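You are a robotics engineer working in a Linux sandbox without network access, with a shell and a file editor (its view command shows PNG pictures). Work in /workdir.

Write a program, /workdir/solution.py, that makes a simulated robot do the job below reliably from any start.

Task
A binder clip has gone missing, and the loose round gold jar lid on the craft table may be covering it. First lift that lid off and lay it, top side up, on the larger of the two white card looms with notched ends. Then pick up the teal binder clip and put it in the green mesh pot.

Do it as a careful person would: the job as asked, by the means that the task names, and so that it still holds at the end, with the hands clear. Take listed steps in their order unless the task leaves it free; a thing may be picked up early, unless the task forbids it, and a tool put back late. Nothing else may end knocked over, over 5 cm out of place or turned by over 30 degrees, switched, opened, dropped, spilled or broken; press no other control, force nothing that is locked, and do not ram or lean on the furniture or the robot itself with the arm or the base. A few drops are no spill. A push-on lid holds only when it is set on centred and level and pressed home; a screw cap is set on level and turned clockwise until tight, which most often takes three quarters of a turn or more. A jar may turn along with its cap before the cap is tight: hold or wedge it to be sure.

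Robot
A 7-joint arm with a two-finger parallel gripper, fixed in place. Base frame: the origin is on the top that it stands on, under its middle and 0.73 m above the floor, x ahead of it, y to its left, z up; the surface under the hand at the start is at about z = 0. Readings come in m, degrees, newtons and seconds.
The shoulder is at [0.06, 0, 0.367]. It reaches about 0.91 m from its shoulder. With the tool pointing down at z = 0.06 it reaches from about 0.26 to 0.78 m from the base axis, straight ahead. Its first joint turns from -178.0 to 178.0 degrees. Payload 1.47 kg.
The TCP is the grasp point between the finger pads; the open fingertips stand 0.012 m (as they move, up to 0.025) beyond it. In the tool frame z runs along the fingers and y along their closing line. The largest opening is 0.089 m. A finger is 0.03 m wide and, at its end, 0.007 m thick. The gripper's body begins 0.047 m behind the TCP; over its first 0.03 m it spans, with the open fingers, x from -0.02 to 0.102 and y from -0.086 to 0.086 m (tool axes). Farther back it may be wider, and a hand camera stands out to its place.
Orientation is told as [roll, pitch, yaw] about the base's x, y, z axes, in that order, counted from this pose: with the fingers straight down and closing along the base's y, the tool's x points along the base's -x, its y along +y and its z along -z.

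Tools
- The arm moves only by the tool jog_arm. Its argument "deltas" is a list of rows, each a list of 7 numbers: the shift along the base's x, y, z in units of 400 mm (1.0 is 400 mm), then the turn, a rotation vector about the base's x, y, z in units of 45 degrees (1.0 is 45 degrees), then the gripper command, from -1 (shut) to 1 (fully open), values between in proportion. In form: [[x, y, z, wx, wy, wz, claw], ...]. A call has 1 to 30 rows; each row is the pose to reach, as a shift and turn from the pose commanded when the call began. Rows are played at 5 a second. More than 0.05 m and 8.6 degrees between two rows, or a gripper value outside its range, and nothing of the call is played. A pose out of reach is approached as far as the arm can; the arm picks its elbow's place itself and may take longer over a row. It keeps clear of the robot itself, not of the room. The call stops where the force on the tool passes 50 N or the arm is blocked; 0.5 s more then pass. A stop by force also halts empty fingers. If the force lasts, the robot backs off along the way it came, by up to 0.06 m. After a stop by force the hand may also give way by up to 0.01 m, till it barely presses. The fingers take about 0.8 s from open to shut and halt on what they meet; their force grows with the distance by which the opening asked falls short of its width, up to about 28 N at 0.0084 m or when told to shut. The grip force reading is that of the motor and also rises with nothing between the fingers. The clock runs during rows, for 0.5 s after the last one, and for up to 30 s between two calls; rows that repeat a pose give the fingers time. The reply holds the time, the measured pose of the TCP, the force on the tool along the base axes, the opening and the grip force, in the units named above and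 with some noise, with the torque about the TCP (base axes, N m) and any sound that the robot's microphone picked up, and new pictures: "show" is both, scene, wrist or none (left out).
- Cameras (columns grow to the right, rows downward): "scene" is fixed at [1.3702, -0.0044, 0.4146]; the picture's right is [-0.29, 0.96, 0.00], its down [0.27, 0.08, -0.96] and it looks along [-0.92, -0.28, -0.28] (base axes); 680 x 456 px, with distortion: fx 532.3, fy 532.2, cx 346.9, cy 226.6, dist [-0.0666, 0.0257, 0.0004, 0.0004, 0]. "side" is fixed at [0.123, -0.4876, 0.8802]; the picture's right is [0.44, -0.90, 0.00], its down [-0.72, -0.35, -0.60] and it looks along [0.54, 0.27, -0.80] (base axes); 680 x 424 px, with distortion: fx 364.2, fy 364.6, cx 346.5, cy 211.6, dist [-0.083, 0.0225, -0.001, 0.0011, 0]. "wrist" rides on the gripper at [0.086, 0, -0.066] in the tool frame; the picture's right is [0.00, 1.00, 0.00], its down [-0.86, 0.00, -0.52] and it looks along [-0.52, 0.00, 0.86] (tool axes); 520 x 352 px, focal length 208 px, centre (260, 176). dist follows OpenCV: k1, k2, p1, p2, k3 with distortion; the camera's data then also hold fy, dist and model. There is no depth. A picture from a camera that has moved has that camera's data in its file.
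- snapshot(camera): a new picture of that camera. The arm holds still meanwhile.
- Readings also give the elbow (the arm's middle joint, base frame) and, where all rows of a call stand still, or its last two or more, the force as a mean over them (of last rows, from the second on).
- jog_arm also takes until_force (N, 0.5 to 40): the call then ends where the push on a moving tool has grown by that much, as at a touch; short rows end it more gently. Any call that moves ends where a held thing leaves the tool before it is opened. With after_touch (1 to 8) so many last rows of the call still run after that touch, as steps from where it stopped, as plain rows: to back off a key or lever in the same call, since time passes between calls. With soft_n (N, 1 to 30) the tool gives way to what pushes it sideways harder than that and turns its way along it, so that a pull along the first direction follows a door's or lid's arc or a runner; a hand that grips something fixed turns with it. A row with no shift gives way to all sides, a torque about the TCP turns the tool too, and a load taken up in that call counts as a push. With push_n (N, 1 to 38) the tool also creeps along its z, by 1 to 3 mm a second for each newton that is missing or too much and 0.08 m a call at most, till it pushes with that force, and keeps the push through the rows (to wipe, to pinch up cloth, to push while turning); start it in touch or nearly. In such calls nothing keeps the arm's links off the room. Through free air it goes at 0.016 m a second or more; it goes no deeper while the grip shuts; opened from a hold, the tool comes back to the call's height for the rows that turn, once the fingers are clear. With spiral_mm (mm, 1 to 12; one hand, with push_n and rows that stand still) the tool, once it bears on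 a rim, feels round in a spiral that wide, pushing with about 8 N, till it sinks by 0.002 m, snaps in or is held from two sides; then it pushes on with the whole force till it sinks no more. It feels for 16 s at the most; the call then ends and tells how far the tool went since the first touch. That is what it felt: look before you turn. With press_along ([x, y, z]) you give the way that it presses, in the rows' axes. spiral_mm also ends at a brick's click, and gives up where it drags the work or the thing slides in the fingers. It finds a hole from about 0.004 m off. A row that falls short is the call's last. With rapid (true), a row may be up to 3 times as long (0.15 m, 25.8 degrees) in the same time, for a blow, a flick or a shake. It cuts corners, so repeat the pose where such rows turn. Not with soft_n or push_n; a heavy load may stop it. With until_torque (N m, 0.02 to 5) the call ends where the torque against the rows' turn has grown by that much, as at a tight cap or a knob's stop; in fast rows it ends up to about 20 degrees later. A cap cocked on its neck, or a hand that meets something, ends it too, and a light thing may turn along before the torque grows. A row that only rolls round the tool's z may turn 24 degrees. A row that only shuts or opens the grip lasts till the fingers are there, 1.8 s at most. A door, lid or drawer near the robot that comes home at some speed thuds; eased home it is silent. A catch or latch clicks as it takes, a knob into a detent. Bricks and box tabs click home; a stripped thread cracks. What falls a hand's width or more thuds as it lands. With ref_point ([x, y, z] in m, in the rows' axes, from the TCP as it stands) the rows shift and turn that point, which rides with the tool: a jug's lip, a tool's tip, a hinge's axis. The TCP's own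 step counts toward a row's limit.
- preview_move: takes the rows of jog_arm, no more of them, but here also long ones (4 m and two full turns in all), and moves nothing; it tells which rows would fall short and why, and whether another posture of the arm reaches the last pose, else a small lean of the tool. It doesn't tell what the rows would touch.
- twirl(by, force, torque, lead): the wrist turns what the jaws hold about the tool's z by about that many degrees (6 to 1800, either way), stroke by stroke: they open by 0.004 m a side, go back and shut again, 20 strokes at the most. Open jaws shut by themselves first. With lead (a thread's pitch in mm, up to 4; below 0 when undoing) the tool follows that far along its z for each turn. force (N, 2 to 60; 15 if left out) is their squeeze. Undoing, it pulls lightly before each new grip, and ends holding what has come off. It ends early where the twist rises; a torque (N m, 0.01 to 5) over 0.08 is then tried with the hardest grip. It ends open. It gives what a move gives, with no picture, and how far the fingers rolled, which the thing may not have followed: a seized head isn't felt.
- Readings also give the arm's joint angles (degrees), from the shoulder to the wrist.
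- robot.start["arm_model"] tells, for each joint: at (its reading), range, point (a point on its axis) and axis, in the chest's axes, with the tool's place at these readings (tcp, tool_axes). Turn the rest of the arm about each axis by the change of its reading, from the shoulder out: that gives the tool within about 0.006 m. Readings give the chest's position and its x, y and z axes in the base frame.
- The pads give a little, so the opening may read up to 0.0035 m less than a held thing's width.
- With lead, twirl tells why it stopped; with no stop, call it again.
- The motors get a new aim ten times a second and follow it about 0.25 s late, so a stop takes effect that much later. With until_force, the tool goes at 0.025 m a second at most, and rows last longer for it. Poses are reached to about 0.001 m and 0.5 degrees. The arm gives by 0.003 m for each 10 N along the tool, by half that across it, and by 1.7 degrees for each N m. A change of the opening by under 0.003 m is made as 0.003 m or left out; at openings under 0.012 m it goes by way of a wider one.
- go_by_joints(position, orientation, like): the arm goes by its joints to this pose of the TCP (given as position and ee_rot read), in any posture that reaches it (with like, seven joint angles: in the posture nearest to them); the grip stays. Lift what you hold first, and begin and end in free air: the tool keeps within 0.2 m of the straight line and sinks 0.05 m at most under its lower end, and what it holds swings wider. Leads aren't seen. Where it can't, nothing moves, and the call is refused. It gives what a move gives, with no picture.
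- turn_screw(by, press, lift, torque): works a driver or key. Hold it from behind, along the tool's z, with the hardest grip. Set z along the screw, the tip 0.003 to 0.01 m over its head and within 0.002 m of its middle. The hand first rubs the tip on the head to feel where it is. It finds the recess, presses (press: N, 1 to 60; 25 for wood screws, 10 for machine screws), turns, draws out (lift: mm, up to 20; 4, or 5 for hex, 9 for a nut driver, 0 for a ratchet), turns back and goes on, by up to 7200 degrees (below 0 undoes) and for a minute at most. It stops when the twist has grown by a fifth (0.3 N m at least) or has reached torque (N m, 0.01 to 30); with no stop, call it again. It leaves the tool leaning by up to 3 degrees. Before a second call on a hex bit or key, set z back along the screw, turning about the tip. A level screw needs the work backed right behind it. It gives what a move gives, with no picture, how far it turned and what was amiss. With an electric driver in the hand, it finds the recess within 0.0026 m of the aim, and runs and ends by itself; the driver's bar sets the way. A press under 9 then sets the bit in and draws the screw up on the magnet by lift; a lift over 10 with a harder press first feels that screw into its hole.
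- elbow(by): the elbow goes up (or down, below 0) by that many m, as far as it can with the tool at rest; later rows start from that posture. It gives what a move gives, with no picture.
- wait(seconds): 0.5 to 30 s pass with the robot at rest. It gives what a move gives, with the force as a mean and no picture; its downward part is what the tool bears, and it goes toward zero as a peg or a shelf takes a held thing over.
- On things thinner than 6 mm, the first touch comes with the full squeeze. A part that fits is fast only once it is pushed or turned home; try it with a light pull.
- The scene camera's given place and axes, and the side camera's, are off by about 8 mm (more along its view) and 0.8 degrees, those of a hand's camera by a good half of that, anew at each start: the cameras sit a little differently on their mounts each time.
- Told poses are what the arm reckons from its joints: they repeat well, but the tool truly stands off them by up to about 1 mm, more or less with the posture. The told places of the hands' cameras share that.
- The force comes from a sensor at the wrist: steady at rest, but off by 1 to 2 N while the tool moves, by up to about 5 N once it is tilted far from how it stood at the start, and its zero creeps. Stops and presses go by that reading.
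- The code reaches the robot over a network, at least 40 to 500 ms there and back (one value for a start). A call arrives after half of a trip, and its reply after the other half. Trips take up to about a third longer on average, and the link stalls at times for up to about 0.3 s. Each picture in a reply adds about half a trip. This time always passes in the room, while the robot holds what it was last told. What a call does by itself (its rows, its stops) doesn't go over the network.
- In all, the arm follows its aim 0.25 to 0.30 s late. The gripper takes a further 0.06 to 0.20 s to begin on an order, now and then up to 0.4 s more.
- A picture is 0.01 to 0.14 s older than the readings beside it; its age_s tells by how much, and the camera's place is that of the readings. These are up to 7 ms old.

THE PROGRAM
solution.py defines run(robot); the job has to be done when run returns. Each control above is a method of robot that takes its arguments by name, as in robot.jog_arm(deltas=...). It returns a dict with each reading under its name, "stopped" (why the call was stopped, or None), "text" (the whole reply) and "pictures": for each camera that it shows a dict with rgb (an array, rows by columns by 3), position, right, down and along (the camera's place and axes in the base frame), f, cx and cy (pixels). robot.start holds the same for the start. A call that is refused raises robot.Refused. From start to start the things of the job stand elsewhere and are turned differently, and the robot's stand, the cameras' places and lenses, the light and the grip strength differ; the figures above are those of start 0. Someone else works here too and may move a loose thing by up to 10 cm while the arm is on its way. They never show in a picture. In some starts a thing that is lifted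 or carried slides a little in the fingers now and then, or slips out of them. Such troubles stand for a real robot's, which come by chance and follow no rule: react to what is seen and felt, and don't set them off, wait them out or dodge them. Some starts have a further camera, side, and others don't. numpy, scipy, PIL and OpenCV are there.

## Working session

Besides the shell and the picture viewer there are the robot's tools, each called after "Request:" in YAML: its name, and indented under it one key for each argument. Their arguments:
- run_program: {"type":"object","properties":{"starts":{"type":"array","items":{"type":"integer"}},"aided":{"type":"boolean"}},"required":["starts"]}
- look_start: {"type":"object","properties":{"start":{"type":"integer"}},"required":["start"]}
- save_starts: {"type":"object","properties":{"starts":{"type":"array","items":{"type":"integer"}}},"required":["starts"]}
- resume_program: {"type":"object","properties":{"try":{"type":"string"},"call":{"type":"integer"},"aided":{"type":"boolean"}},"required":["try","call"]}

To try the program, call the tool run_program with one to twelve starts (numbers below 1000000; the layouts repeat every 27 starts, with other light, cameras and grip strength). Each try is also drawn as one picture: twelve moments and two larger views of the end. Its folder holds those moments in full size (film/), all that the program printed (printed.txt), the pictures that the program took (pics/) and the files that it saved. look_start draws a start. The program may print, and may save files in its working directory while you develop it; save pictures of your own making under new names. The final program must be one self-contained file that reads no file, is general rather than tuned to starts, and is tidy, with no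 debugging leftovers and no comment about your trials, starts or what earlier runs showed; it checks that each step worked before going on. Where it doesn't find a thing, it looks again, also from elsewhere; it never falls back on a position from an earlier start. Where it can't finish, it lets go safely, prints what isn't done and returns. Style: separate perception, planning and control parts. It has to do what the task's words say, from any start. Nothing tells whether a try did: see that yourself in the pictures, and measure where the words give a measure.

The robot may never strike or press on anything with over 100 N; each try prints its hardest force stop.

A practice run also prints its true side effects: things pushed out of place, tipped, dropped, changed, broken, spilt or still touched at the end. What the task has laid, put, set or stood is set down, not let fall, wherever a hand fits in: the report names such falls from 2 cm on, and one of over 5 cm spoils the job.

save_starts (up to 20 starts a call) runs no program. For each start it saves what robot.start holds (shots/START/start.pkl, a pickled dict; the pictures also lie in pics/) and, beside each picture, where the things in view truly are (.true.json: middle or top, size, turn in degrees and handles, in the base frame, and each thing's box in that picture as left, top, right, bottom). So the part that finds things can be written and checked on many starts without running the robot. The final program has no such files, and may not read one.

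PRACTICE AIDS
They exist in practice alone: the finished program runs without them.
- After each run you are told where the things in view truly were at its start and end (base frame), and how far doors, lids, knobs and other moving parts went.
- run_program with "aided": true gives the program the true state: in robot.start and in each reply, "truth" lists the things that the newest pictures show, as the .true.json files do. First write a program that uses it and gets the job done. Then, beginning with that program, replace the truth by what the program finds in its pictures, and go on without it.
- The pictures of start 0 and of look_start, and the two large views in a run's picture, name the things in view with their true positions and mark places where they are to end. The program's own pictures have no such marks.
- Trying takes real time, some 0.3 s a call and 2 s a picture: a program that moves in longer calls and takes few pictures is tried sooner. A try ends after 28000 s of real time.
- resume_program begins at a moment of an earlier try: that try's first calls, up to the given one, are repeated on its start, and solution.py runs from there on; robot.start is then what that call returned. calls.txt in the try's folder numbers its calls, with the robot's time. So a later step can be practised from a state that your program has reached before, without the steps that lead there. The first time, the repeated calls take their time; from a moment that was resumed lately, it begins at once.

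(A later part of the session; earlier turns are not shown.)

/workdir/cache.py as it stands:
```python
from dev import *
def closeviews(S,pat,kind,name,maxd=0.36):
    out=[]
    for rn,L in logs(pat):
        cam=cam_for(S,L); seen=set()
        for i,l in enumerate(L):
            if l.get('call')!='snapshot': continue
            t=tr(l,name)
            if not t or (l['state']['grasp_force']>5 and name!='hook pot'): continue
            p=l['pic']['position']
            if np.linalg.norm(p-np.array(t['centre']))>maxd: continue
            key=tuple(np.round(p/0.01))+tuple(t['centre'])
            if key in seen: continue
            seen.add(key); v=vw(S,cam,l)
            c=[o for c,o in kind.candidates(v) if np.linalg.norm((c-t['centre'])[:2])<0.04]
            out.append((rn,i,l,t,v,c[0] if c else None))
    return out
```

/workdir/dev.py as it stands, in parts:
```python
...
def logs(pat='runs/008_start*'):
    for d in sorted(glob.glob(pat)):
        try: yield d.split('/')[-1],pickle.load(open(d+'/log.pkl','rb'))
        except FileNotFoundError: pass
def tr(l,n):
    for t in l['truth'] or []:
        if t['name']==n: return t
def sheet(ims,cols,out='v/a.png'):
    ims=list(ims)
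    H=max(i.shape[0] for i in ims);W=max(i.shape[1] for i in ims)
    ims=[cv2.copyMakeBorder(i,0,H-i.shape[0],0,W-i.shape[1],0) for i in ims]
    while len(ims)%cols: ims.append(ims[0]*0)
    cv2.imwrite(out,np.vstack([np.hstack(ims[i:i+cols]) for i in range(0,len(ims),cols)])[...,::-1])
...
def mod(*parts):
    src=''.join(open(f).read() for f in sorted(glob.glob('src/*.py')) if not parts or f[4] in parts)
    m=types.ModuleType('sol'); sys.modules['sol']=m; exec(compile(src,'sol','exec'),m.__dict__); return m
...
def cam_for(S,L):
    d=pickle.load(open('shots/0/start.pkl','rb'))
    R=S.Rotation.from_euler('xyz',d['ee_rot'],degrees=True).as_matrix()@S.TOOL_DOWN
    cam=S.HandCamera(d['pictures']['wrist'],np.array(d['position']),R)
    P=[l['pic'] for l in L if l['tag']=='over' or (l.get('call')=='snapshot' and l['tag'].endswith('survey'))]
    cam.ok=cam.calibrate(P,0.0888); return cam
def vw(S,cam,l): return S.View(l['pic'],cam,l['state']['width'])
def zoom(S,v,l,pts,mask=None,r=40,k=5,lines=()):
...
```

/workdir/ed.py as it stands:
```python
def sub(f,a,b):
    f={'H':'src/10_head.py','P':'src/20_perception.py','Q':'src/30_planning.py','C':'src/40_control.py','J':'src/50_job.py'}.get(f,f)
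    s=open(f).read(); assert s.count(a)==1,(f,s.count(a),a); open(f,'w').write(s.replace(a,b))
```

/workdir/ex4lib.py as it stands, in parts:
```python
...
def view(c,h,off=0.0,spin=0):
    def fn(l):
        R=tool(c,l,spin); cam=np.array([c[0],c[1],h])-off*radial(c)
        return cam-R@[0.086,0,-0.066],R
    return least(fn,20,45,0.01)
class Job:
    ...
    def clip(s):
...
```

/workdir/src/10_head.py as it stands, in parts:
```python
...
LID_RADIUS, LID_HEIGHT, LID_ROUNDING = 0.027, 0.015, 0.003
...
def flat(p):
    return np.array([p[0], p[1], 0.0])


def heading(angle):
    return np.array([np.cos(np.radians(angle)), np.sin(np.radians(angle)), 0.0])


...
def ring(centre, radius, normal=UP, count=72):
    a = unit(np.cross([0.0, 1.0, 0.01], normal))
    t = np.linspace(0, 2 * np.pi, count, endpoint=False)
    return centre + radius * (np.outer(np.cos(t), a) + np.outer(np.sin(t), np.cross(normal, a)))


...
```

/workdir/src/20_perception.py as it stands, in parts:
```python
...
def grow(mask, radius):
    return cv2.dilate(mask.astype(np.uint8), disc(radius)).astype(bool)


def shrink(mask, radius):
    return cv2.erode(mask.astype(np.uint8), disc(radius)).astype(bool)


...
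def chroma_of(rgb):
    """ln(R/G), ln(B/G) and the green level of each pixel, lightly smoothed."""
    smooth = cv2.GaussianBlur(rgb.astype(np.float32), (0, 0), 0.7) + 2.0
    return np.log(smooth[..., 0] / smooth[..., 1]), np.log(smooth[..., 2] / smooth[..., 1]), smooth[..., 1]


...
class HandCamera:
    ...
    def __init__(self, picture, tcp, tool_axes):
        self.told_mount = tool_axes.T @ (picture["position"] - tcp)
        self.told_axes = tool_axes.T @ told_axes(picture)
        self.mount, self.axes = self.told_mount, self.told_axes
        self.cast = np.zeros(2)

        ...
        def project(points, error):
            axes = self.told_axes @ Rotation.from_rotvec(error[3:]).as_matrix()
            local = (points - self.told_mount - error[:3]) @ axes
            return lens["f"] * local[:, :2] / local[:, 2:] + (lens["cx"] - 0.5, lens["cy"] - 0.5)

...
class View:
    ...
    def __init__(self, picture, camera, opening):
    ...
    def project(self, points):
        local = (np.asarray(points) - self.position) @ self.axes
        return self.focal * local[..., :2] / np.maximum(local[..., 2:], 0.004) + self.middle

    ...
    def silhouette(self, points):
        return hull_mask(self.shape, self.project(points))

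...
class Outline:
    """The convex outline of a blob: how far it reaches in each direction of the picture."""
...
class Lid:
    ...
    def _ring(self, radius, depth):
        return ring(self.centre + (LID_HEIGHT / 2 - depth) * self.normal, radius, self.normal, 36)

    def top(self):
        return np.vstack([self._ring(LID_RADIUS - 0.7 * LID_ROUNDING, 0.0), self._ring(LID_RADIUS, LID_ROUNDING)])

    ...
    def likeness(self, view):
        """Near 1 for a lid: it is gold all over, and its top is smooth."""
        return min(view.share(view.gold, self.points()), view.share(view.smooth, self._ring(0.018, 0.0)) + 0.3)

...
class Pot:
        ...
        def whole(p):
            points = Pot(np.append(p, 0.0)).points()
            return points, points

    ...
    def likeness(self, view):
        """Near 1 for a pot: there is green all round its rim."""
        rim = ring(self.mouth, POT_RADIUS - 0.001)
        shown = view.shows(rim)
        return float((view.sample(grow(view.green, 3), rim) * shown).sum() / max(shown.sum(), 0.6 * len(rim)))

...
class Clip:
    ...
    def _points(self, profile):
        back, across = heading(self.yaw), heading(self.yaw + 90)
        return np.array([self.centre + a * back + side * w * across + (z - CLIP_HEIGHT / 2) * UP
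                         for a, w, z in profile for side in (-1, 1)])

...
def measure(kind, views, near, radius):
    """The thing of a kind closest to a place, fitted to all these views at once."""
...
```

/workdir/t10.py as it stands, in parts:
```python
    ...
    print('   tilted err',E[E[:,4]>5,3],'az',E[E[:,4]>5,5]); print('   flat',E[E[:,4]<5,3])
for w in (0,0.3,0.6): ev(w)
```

View /workdir/v/a.png

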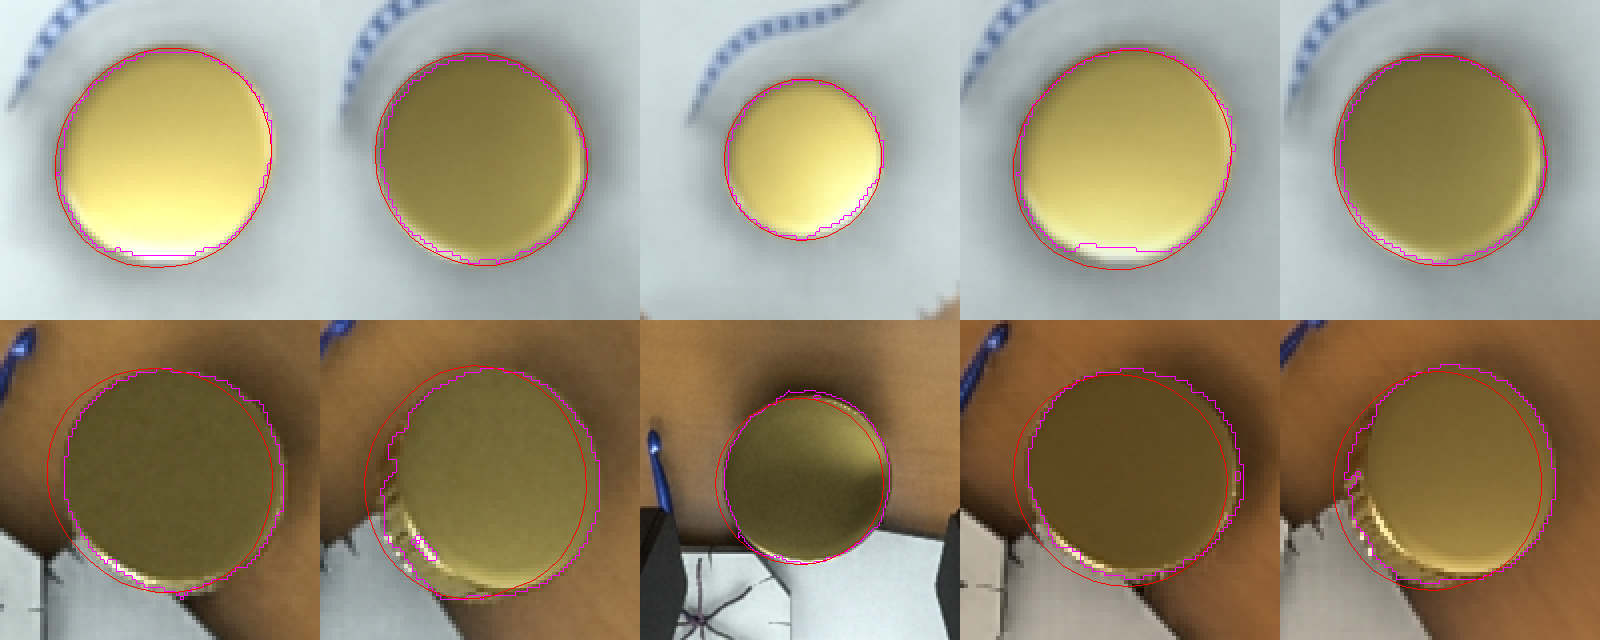

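```bash
cd /workdir; python - <<'E'
from ed import sub
sub('P',"""    def top(self):
        return np.vstack([self._ring(LID_RADIUS - 0.7 * LID_ROUNDING, 0.0), self._ring(LID_RADIUS, LID_ROUNDING)])

    def points(self):
        return np.vstack([self.top(), self._ring(LID_RADIUS, LID_HEIGHT)])
""","""    def points(self, depth=LID_HEIGHT):
        return np.vstack([self._ring(LID_RADIUS - 0.7 * LID_ROUNDING, 0.0),
                          self._ring(LID_RADIUS, LID_ROUNDING), self._ring(LID_RADIUS, depth)])
""")
sub('P',"lid_at(p).top()","lid_at(p).points(0.7 * LID_HEIGHT)")
sub('P',"""        blocked = grow(np.pad(view.hidden[1:-1, 1:-1], 1, constant_values=True), 2)
""","""        blocked = grow(np.pad(view.hidden[1:-1, 1:-1], 1, constant_values=True) | glare & ~blob, 2)
""")
sub('P',"def __init__(self, view, blob):\n        self.view","def __init__(self, view, blob, glare=False):\n        self.view")
sub('P',"""not beside_green:
                yield centre, Outline(view, blob)

    @staticmethod
    def fit(outlines, near):
        def lid_at""","""not beside_green:
                yield centre, Outline(view, blob, view.glint)

    @staticmethod
    def fit(outlines, near):
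        def lid_at""")
sub('P',"        glint = usable","        self.glint = usable")
sub('P',"teal | glint &","teal | self.glint &")
sub('P',"lid.tilt < 14 and lid.centre[2] < 0.022","lid.tilt < 20 and lid.centre[2] < 0.021")
E
sed -i 's/for w in (0,0.3,0.6): ev(w)/ev(0)/' t10.py; python t10.py
cat > t11.py <<'E'
from cache import *
from scipy import optimize
S=mod(); np.set_printoptions(precision=2,suppress=True,linewidth=200)
D=[d for d in closeviews(S,'runs/01[01]_*',S.Clip,'binder clip') if d[5] and d[5].whole.all() and d[3]['tilt']<3 and d[3]['centre'][2]<0.007]
print(len(D)); B=S.DIRECTIONS; Pj=np.eye(36)-B@np.linalg.pinv(B)
def pts(t,q):
    c=S.Clip(np.array(t['centre'])-0.007*S.heading(t['yaw']+90),t['yaw']+90); q=q/1000
    return c._points([(-q[0]/2,q[1]/2,0),(-q[0]/2,q[1]/2,q[2]),(q[0]/2-q[3],q[1]/2,q[4]),(q[0]/2,q[1]/2,0)])
def res(q,det=False,P=Pj):
    r=[]
    for rn,i,l,t,v,o in D:
        px=np.linalg.norm(t['centre']-v.position)/208*1000
        r.append(P@(o.reach-q[5]-(v.project(pts(t,q))@B.T).max(0))*px)
    return np.array(r) if det else np.concatenate(r)
q0=[14.5,25,2.5,3,10,0]; print(np.abs(res(np.array(q0))).mean())
f=optimize.least_squares(res,q0,loss='soft_l1',f_scale=0.4); print(f.x,np.abs(f.fun).mean())
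print(np.abs(res(f.x,True)).mean(1))
D=closeviews(S,'runs/01[01]_*',S.Pot,'hook pot')
for rn,i,l,t,v,o in D:
    p=o and S.Pot.fit([o],np.array(t['centre']))
    print(rn[4:],i,p and ((p.centre-t['centre'])[:2]*1000).round(1),p and round(p.misfit*1000,1),p and round(p.likeness(v),2),end=' | ')
E
python t11.py
```

```text
0 mean [ 0.  -1.2 -0.4  4.1] sd [1.2 1.  1.5] max [ 3.1  3.5  4.7 16.6  0.5] nan 0 like [8.9 8.9]
   tilted err [2.1 0.1 1.2 3.3 1.6 1.9 0.7] az [-104.4  -96.9  -93.3  -95.1 -102.4  -96.6  -98.8]
   flat [ 4.1  0.9  1.1 14.8  2.5 13.9 14.   7.6 16.6  2.7  2.1  3.1  3.3  1.6  1.6  2.8  2.   0.8  1.8  3.2]
39
0.9111168532440204
[11.93 23.79 -0.52 -0.55  9.36  0.52] 0.6863861762717439
[0.73 0.6  0.5  0.55 0.45 0.98 0.48 0.78 0.6  0.44 0.22 0.56 0.48 0.63 0.58 0.88 0.96 1.78 1.09 0.44 0.58 0.63 0.66 0.7  0.45 0.31 0.87 0.32 0.56 0.44 0.35 0.31 1.02 0.59 0.87 0.77 2.26 0.52 0.83]
start1 27 [ 0.3 -0.3] 0.0 0.44 | start1 33 [ 1.9 -0.9] 0.2 1.0 | start1 35 [2.  0.3] 0.3 1.0 | start1 38 None None None | start1 42 [2.2 0.2] 0.3 1.0 | start2 27 [1.5 1.2] 0.9 0.83 | start2 33 [ 1.4 -0.1] 0.2 1.0 | start2 35 [1.3 1. ] 0.1 1.0 | start2 136 [1.5 1.8] 0.3 1.0 | start2 138 [1.8 0.1] 0.1 1.0 | start2 142 [1.6 1.2] 0.3 0.99 | start2 147 [1.6 1.5] 0.1 1.0 | start2 149 [1.6 0.3] 0.1 1.0 | start2 152 [2.  0.8] 0.1 1.0 | start1 74 [ 1.7 -0.2] 0.2 0.81 | start1 76 [ 1.9 -1.5] 0.5 1.0 | start1 79 [ 2.5 -0.5] 0.2 1.0 | start1 81 [ 2.3 -0. ] 0.2 1.0 | start1 91 None None None | start1 100 None None None | start1 106 [1.7 0.5] 0.2 1.0 | start1 108 [ 2.7 -1.6] 0.4 1.0 | start1 111 [ 2.3 -0.7] 0.2 1.0 | start1 113 [ 2.3 -0. ] 0.2 1.0 | start1 115 None None None | start1 117 None None None | start1 123 None None None | start1 132 None None None | start1 142 [ 1.6 -0.1] 0.3 0.84 | start3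 67 [0.9 0.4] 0.2 1.0 | start3 69 [ 1.  -2.1] 0.3 1.0 | start3 73 [-0.4 -0.9] 0.3 0.96 | start3 83 [1.5 1.7] 0.1 1.0 | start4 17 [ 0.5 -1. ] 0.3 1.0 | start4 83 [ 0.1 -1.5] 0.3 1.0 | start4 85 [ 0.1 -1.9] 0.4 1.0 | start4 94 [-0.7 -0.4] 0.2 1.0 | start4 97 [-4.1 -1.1] 0.1 0.7 | start4 99 [-4.6  0.6] 0.2 0.64 | start4 101 [-0.3 -1.1] 0.2 0.76 | start4 103 [-0.3 -1.6] 0.1 0.74 | start4 109 None None None | start4 115 [-0.1 -1.7] 0.4 1.0 | start4 122 [ 0.4 -1.8] 0.1 0.44 | start4 143 [ 0.3 -1.5] 0.2 0.42 | start5 67 [-0.2 -0.7] 0.1 1.0 | start5 69 [ 0.7 -2.1] 0.2 1.0 | start5 73 [-0.4 -0.7] 0.3 0.98 | start5 80 [ 0.6 -2.2] 0.1 1.0 | start5 83 [ 0.9 -0.1] 0.1 1.0 | start6 169 [ 1.3 -1.4] 0.3 1.0 | start6 171 [ 1.  -3.6] 0.5 1.0 | start6 175 [ 0.6 -1.3] 0.4 0.94 | start6 185 [ 1.6 -1.9] 0.1 1.0 | start7 68 [ 2.1 -0.1] 0.3 1.0 | start7 70 [ 1.6 -1.6] 0.4 1.0 | start7 73 [ 1.9 -0.1] 0.2 1.0 | start7 75 [1.5 0.2] 0.2 1.0 | start7 77 None None None | start7 79 None None None | start7 85 None None None | start7 94 None None None | start7 104 [ 2.2 -0.5] 0.0 0.91 | start7 111 [ 1.7 -1.8] 0.4 1.0 | start7 114 [ 1.9 -0.3] 0.2 1.0 | 
```

```bash
cd /workdir; cat > t7.py <<'E'
from dev import *
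S=mod(); ims=[]
for rn,idx in (('011_start4',(92,97,99)),('011_start3',(73,)),('011_start1',(142,))):
  name,L=next(logs('runs/'+rn)); cam=cam_for(S,L)
  for i in idx:
    l=L[i]; v=vw(S,cam,l); t=tr(l,'hook pot')
    ims.append(zoom(S,v,l,S.Pot(np.array(t['centre'])).points(),v.green,100,2))
for rn,idx in (('011_start4',(61,63,69,94)),('011_start3',(49,51,57)),('011_start1',(83,85,91))):
  name,L=next(logs('runs/'+rn)); cam=cam_for(S,L)
  for i in idx:
    l=L[i]; v=vw(S,cam,l); t=tr(l,'binder clip')
    c=S.Clip(np.array(t['centre'])-0.007*S.heading(t['yaw']+90),t['yaw']+90)
    far=np.linalg.norm(v.position-c.centre)>0.16
    ims.append(zoom(S,v,l,c.points(),v.teal,*((25,8) if far else (40,5))))
sheet(ims,5)
E
python t7.py
```

```text
Traceback (most recent call last):
  File "/workdir/t7.py", line 11, in <module>
    l=L[i]; v=vw(S,cam,l); t=tr(l,'binder clip')
              ~~^^^^^^^^^
  File "/workdir/dev.py", line 31, in vw
    def vw(S,cam,l): return S.View(l['pic'],cam,l['state']['width'])
                                   ~^^^^^^^
KeyError: 'pic'
```

View /workdir/v/a.png

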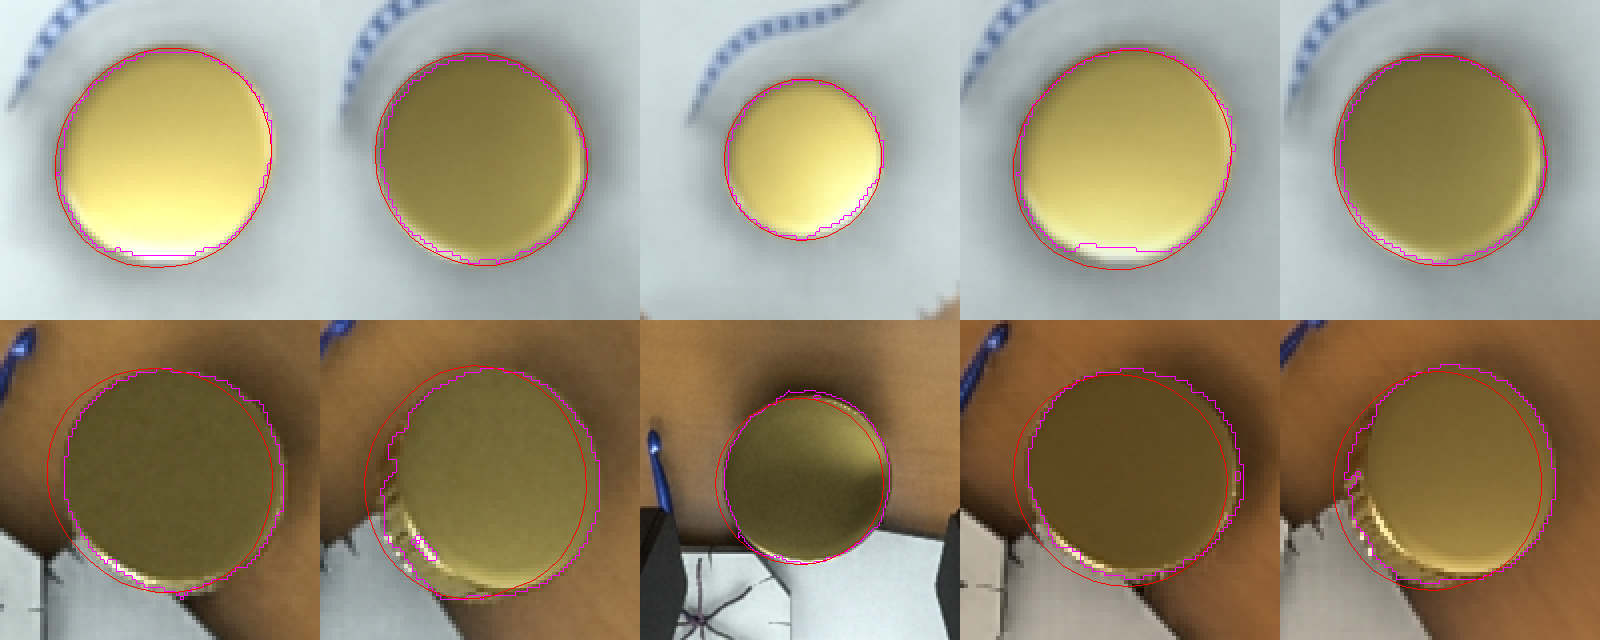

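```bash
cd /workdir; cat > t7.py <<'E'
from cache import *
S=mod(); ims=[]
for rn,idx in (('011_start4',(92,97,99)),('011_start3',(73,)),('011_start1',(142,))):
  name,L=next(logs('runs/'+rn)); cam=cam_for(S,L)
  for i in idx:
    l=L[i]; v=vw(S,cam,l); t=tr(l,'hook pot')
    ims.append(zoom(S,v,l,S.Pot(np.array(t['centre'])).points(),v.green,100,2))
D=[d for d in closeviews(S,'runs/011_start[1347]',S.Clip,'binder clip',0.26) if d[5] and d[3]['centre'][2]<0.007 and 'put_clip' in d[2]['tag']]
for rn,i,l,t,v,o in D[::max(1,len(D)//10)][:10]:
    c=S.Clip(np.array(t['centre'])-0.007*S.heading(t['yaw']+90),t['yaw']+90)
    far=np.linalg.norm(v.position-c.centre)>0.16
    ims.append(zoom(S,v,l,c.points(),v.teal,*((25,8) if far else (40,5))))
sheet(ims,5)
E
python t7.py
```

```text
(no output)
```

View /workdir/v/a.png

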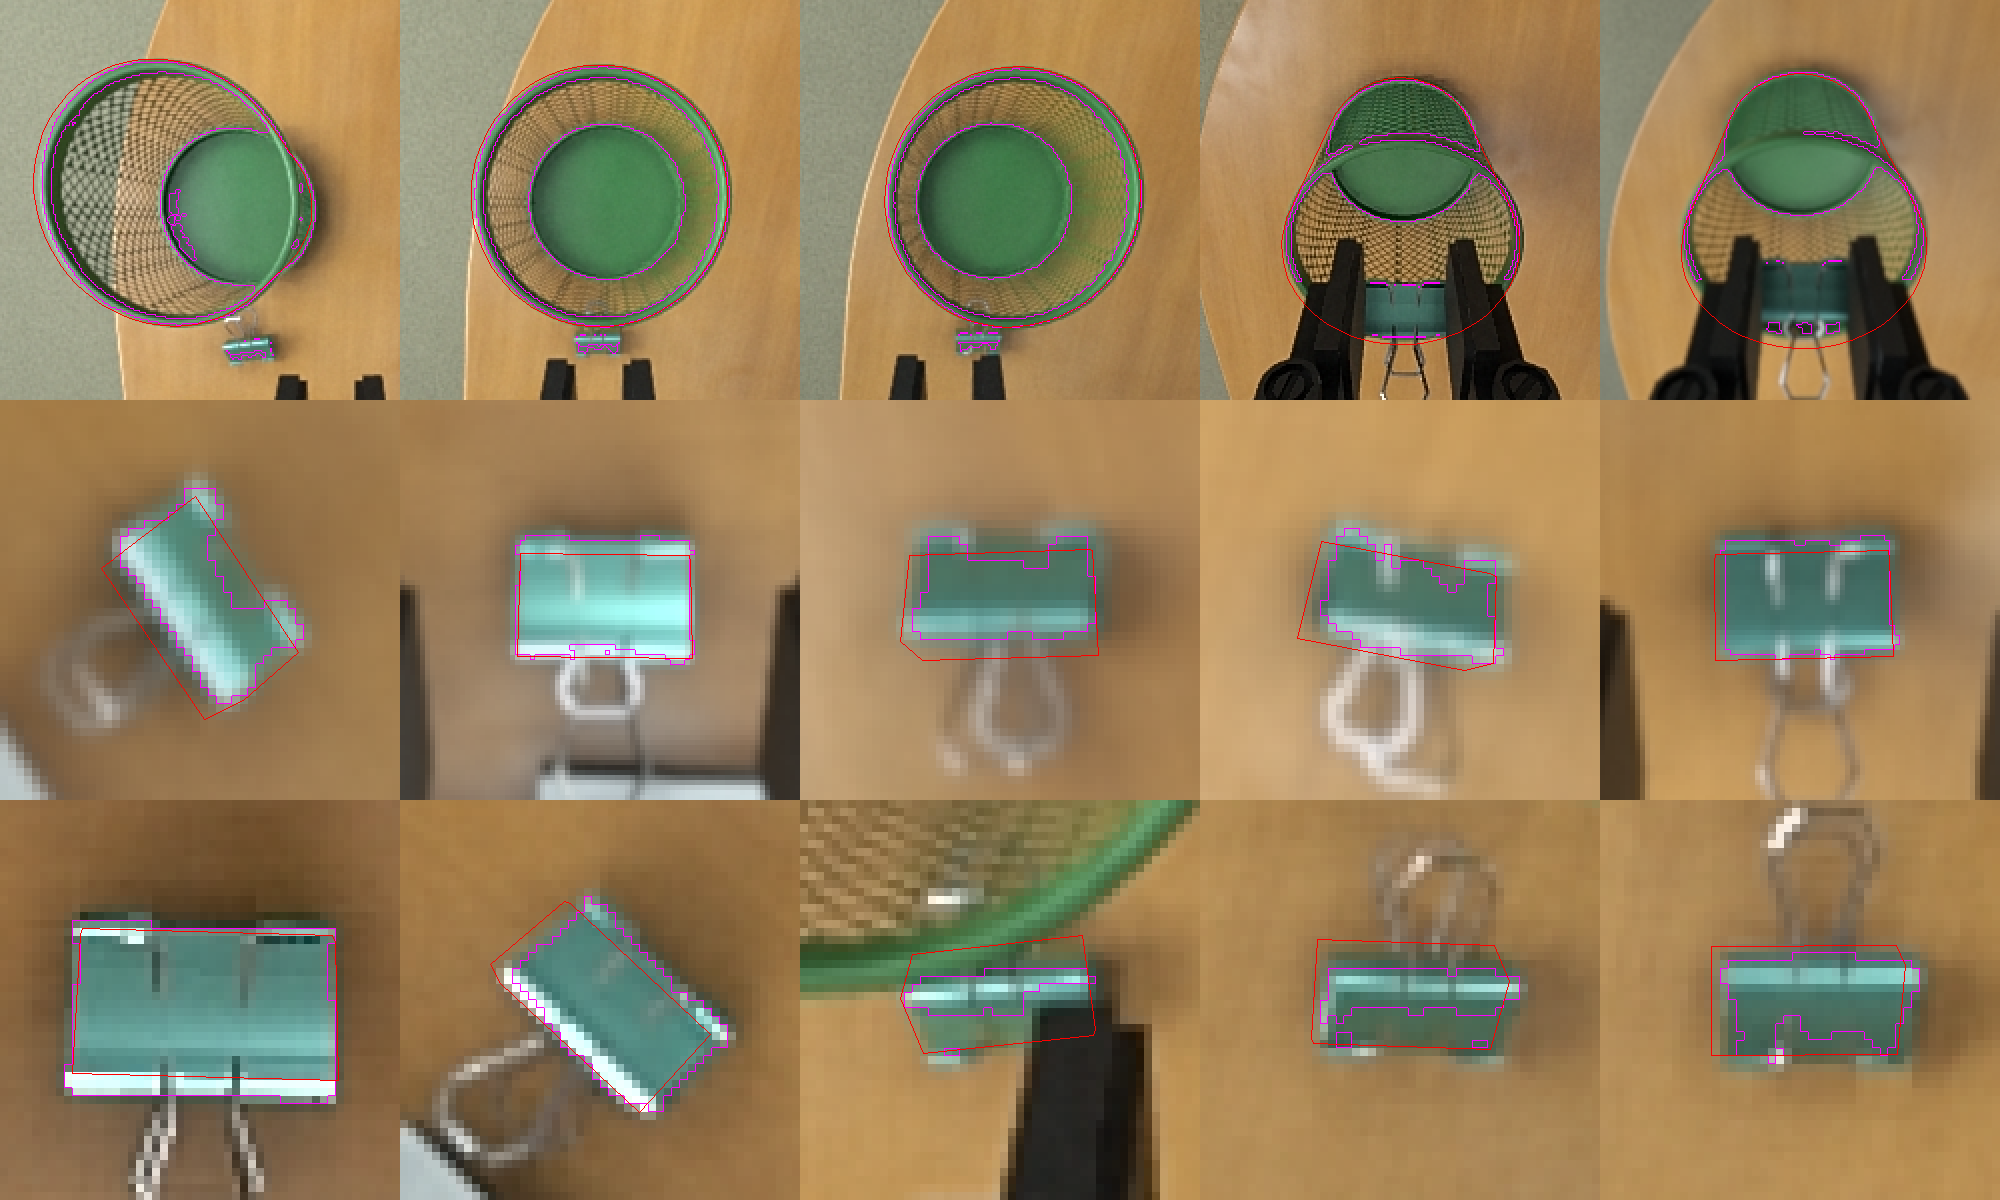

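```bash
cd /workdir; cat > t12.py <<'E'
from cache import *
S=mod(); ims=[]
for rn,L in logs('runs/01[01]_*'):
    if rn=='010_start1': continue
    cam=cam_for(S,L); H=np.zeros((300,400,3))
    def acc(l,m,ch):
        u,v,lev=S.chroma_of(l['pic']['rgb']); u=u[m]-cam.cast[0]; v=v[m]-cam.cast[1]
        H[...,ch]+=np.histogram2d(-v,u,[300,400],[[-0.4,1.1],[-1.4,0.6]])[0]
    for l in L:
        if l.get('call')!='snapshot': continue
        t=tr(l,'binder clip'); p=tr(l,'hook pot')
        if not(t or p): continue
        v=vw(S,cam,l)
        if t and t['tilt']<3 and t['centre'][2]<0.007 and 'put_clip' in l['tag'] and np.linalg.norm(v.position-t['centre'])<0.27:
            c=S.measure(S.Clip,[v],np.array(t['centre']),0.03)
            if c: acc(l,S.shrink(v.silhouette(c.points()),2)&~v.hidden,0)
        if p and np.linalg.norm(v.position-p['centre'])<0.27 and not (t and np.linalg.norm(np.subtract(t['centre'],p['centre'])[:2])<0.12):
            acc(l,v.silhouette(S.ring(S.flat(p['centre']),0.035))&~v.hidden,1)
    im=(np.clip(np.log1p(H/H.sum((0,1),keepdims=True).clip(1)*2e4)/4,0,1)*255).astype(np.uint8)
    P=lambda u,v:(int((u+1.4)*200),int((0.4-v)*200))
    for a,b in (((0,-2),(0,2)),((-2,0),(2,0)),((0,0),(-2,-1.1)),((0,0),(-2,-3.8)),((-.11,-2),(-.11,2))): cv2.line(im,P(*a),P(*b),(90,90,200),1)
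    cv2.putText(im,rn,(5,15),0,0.5,(255,255,255)); ims.append(im)
sheet(ims,4)
E
python t12.py
```

```text
(no output)
```

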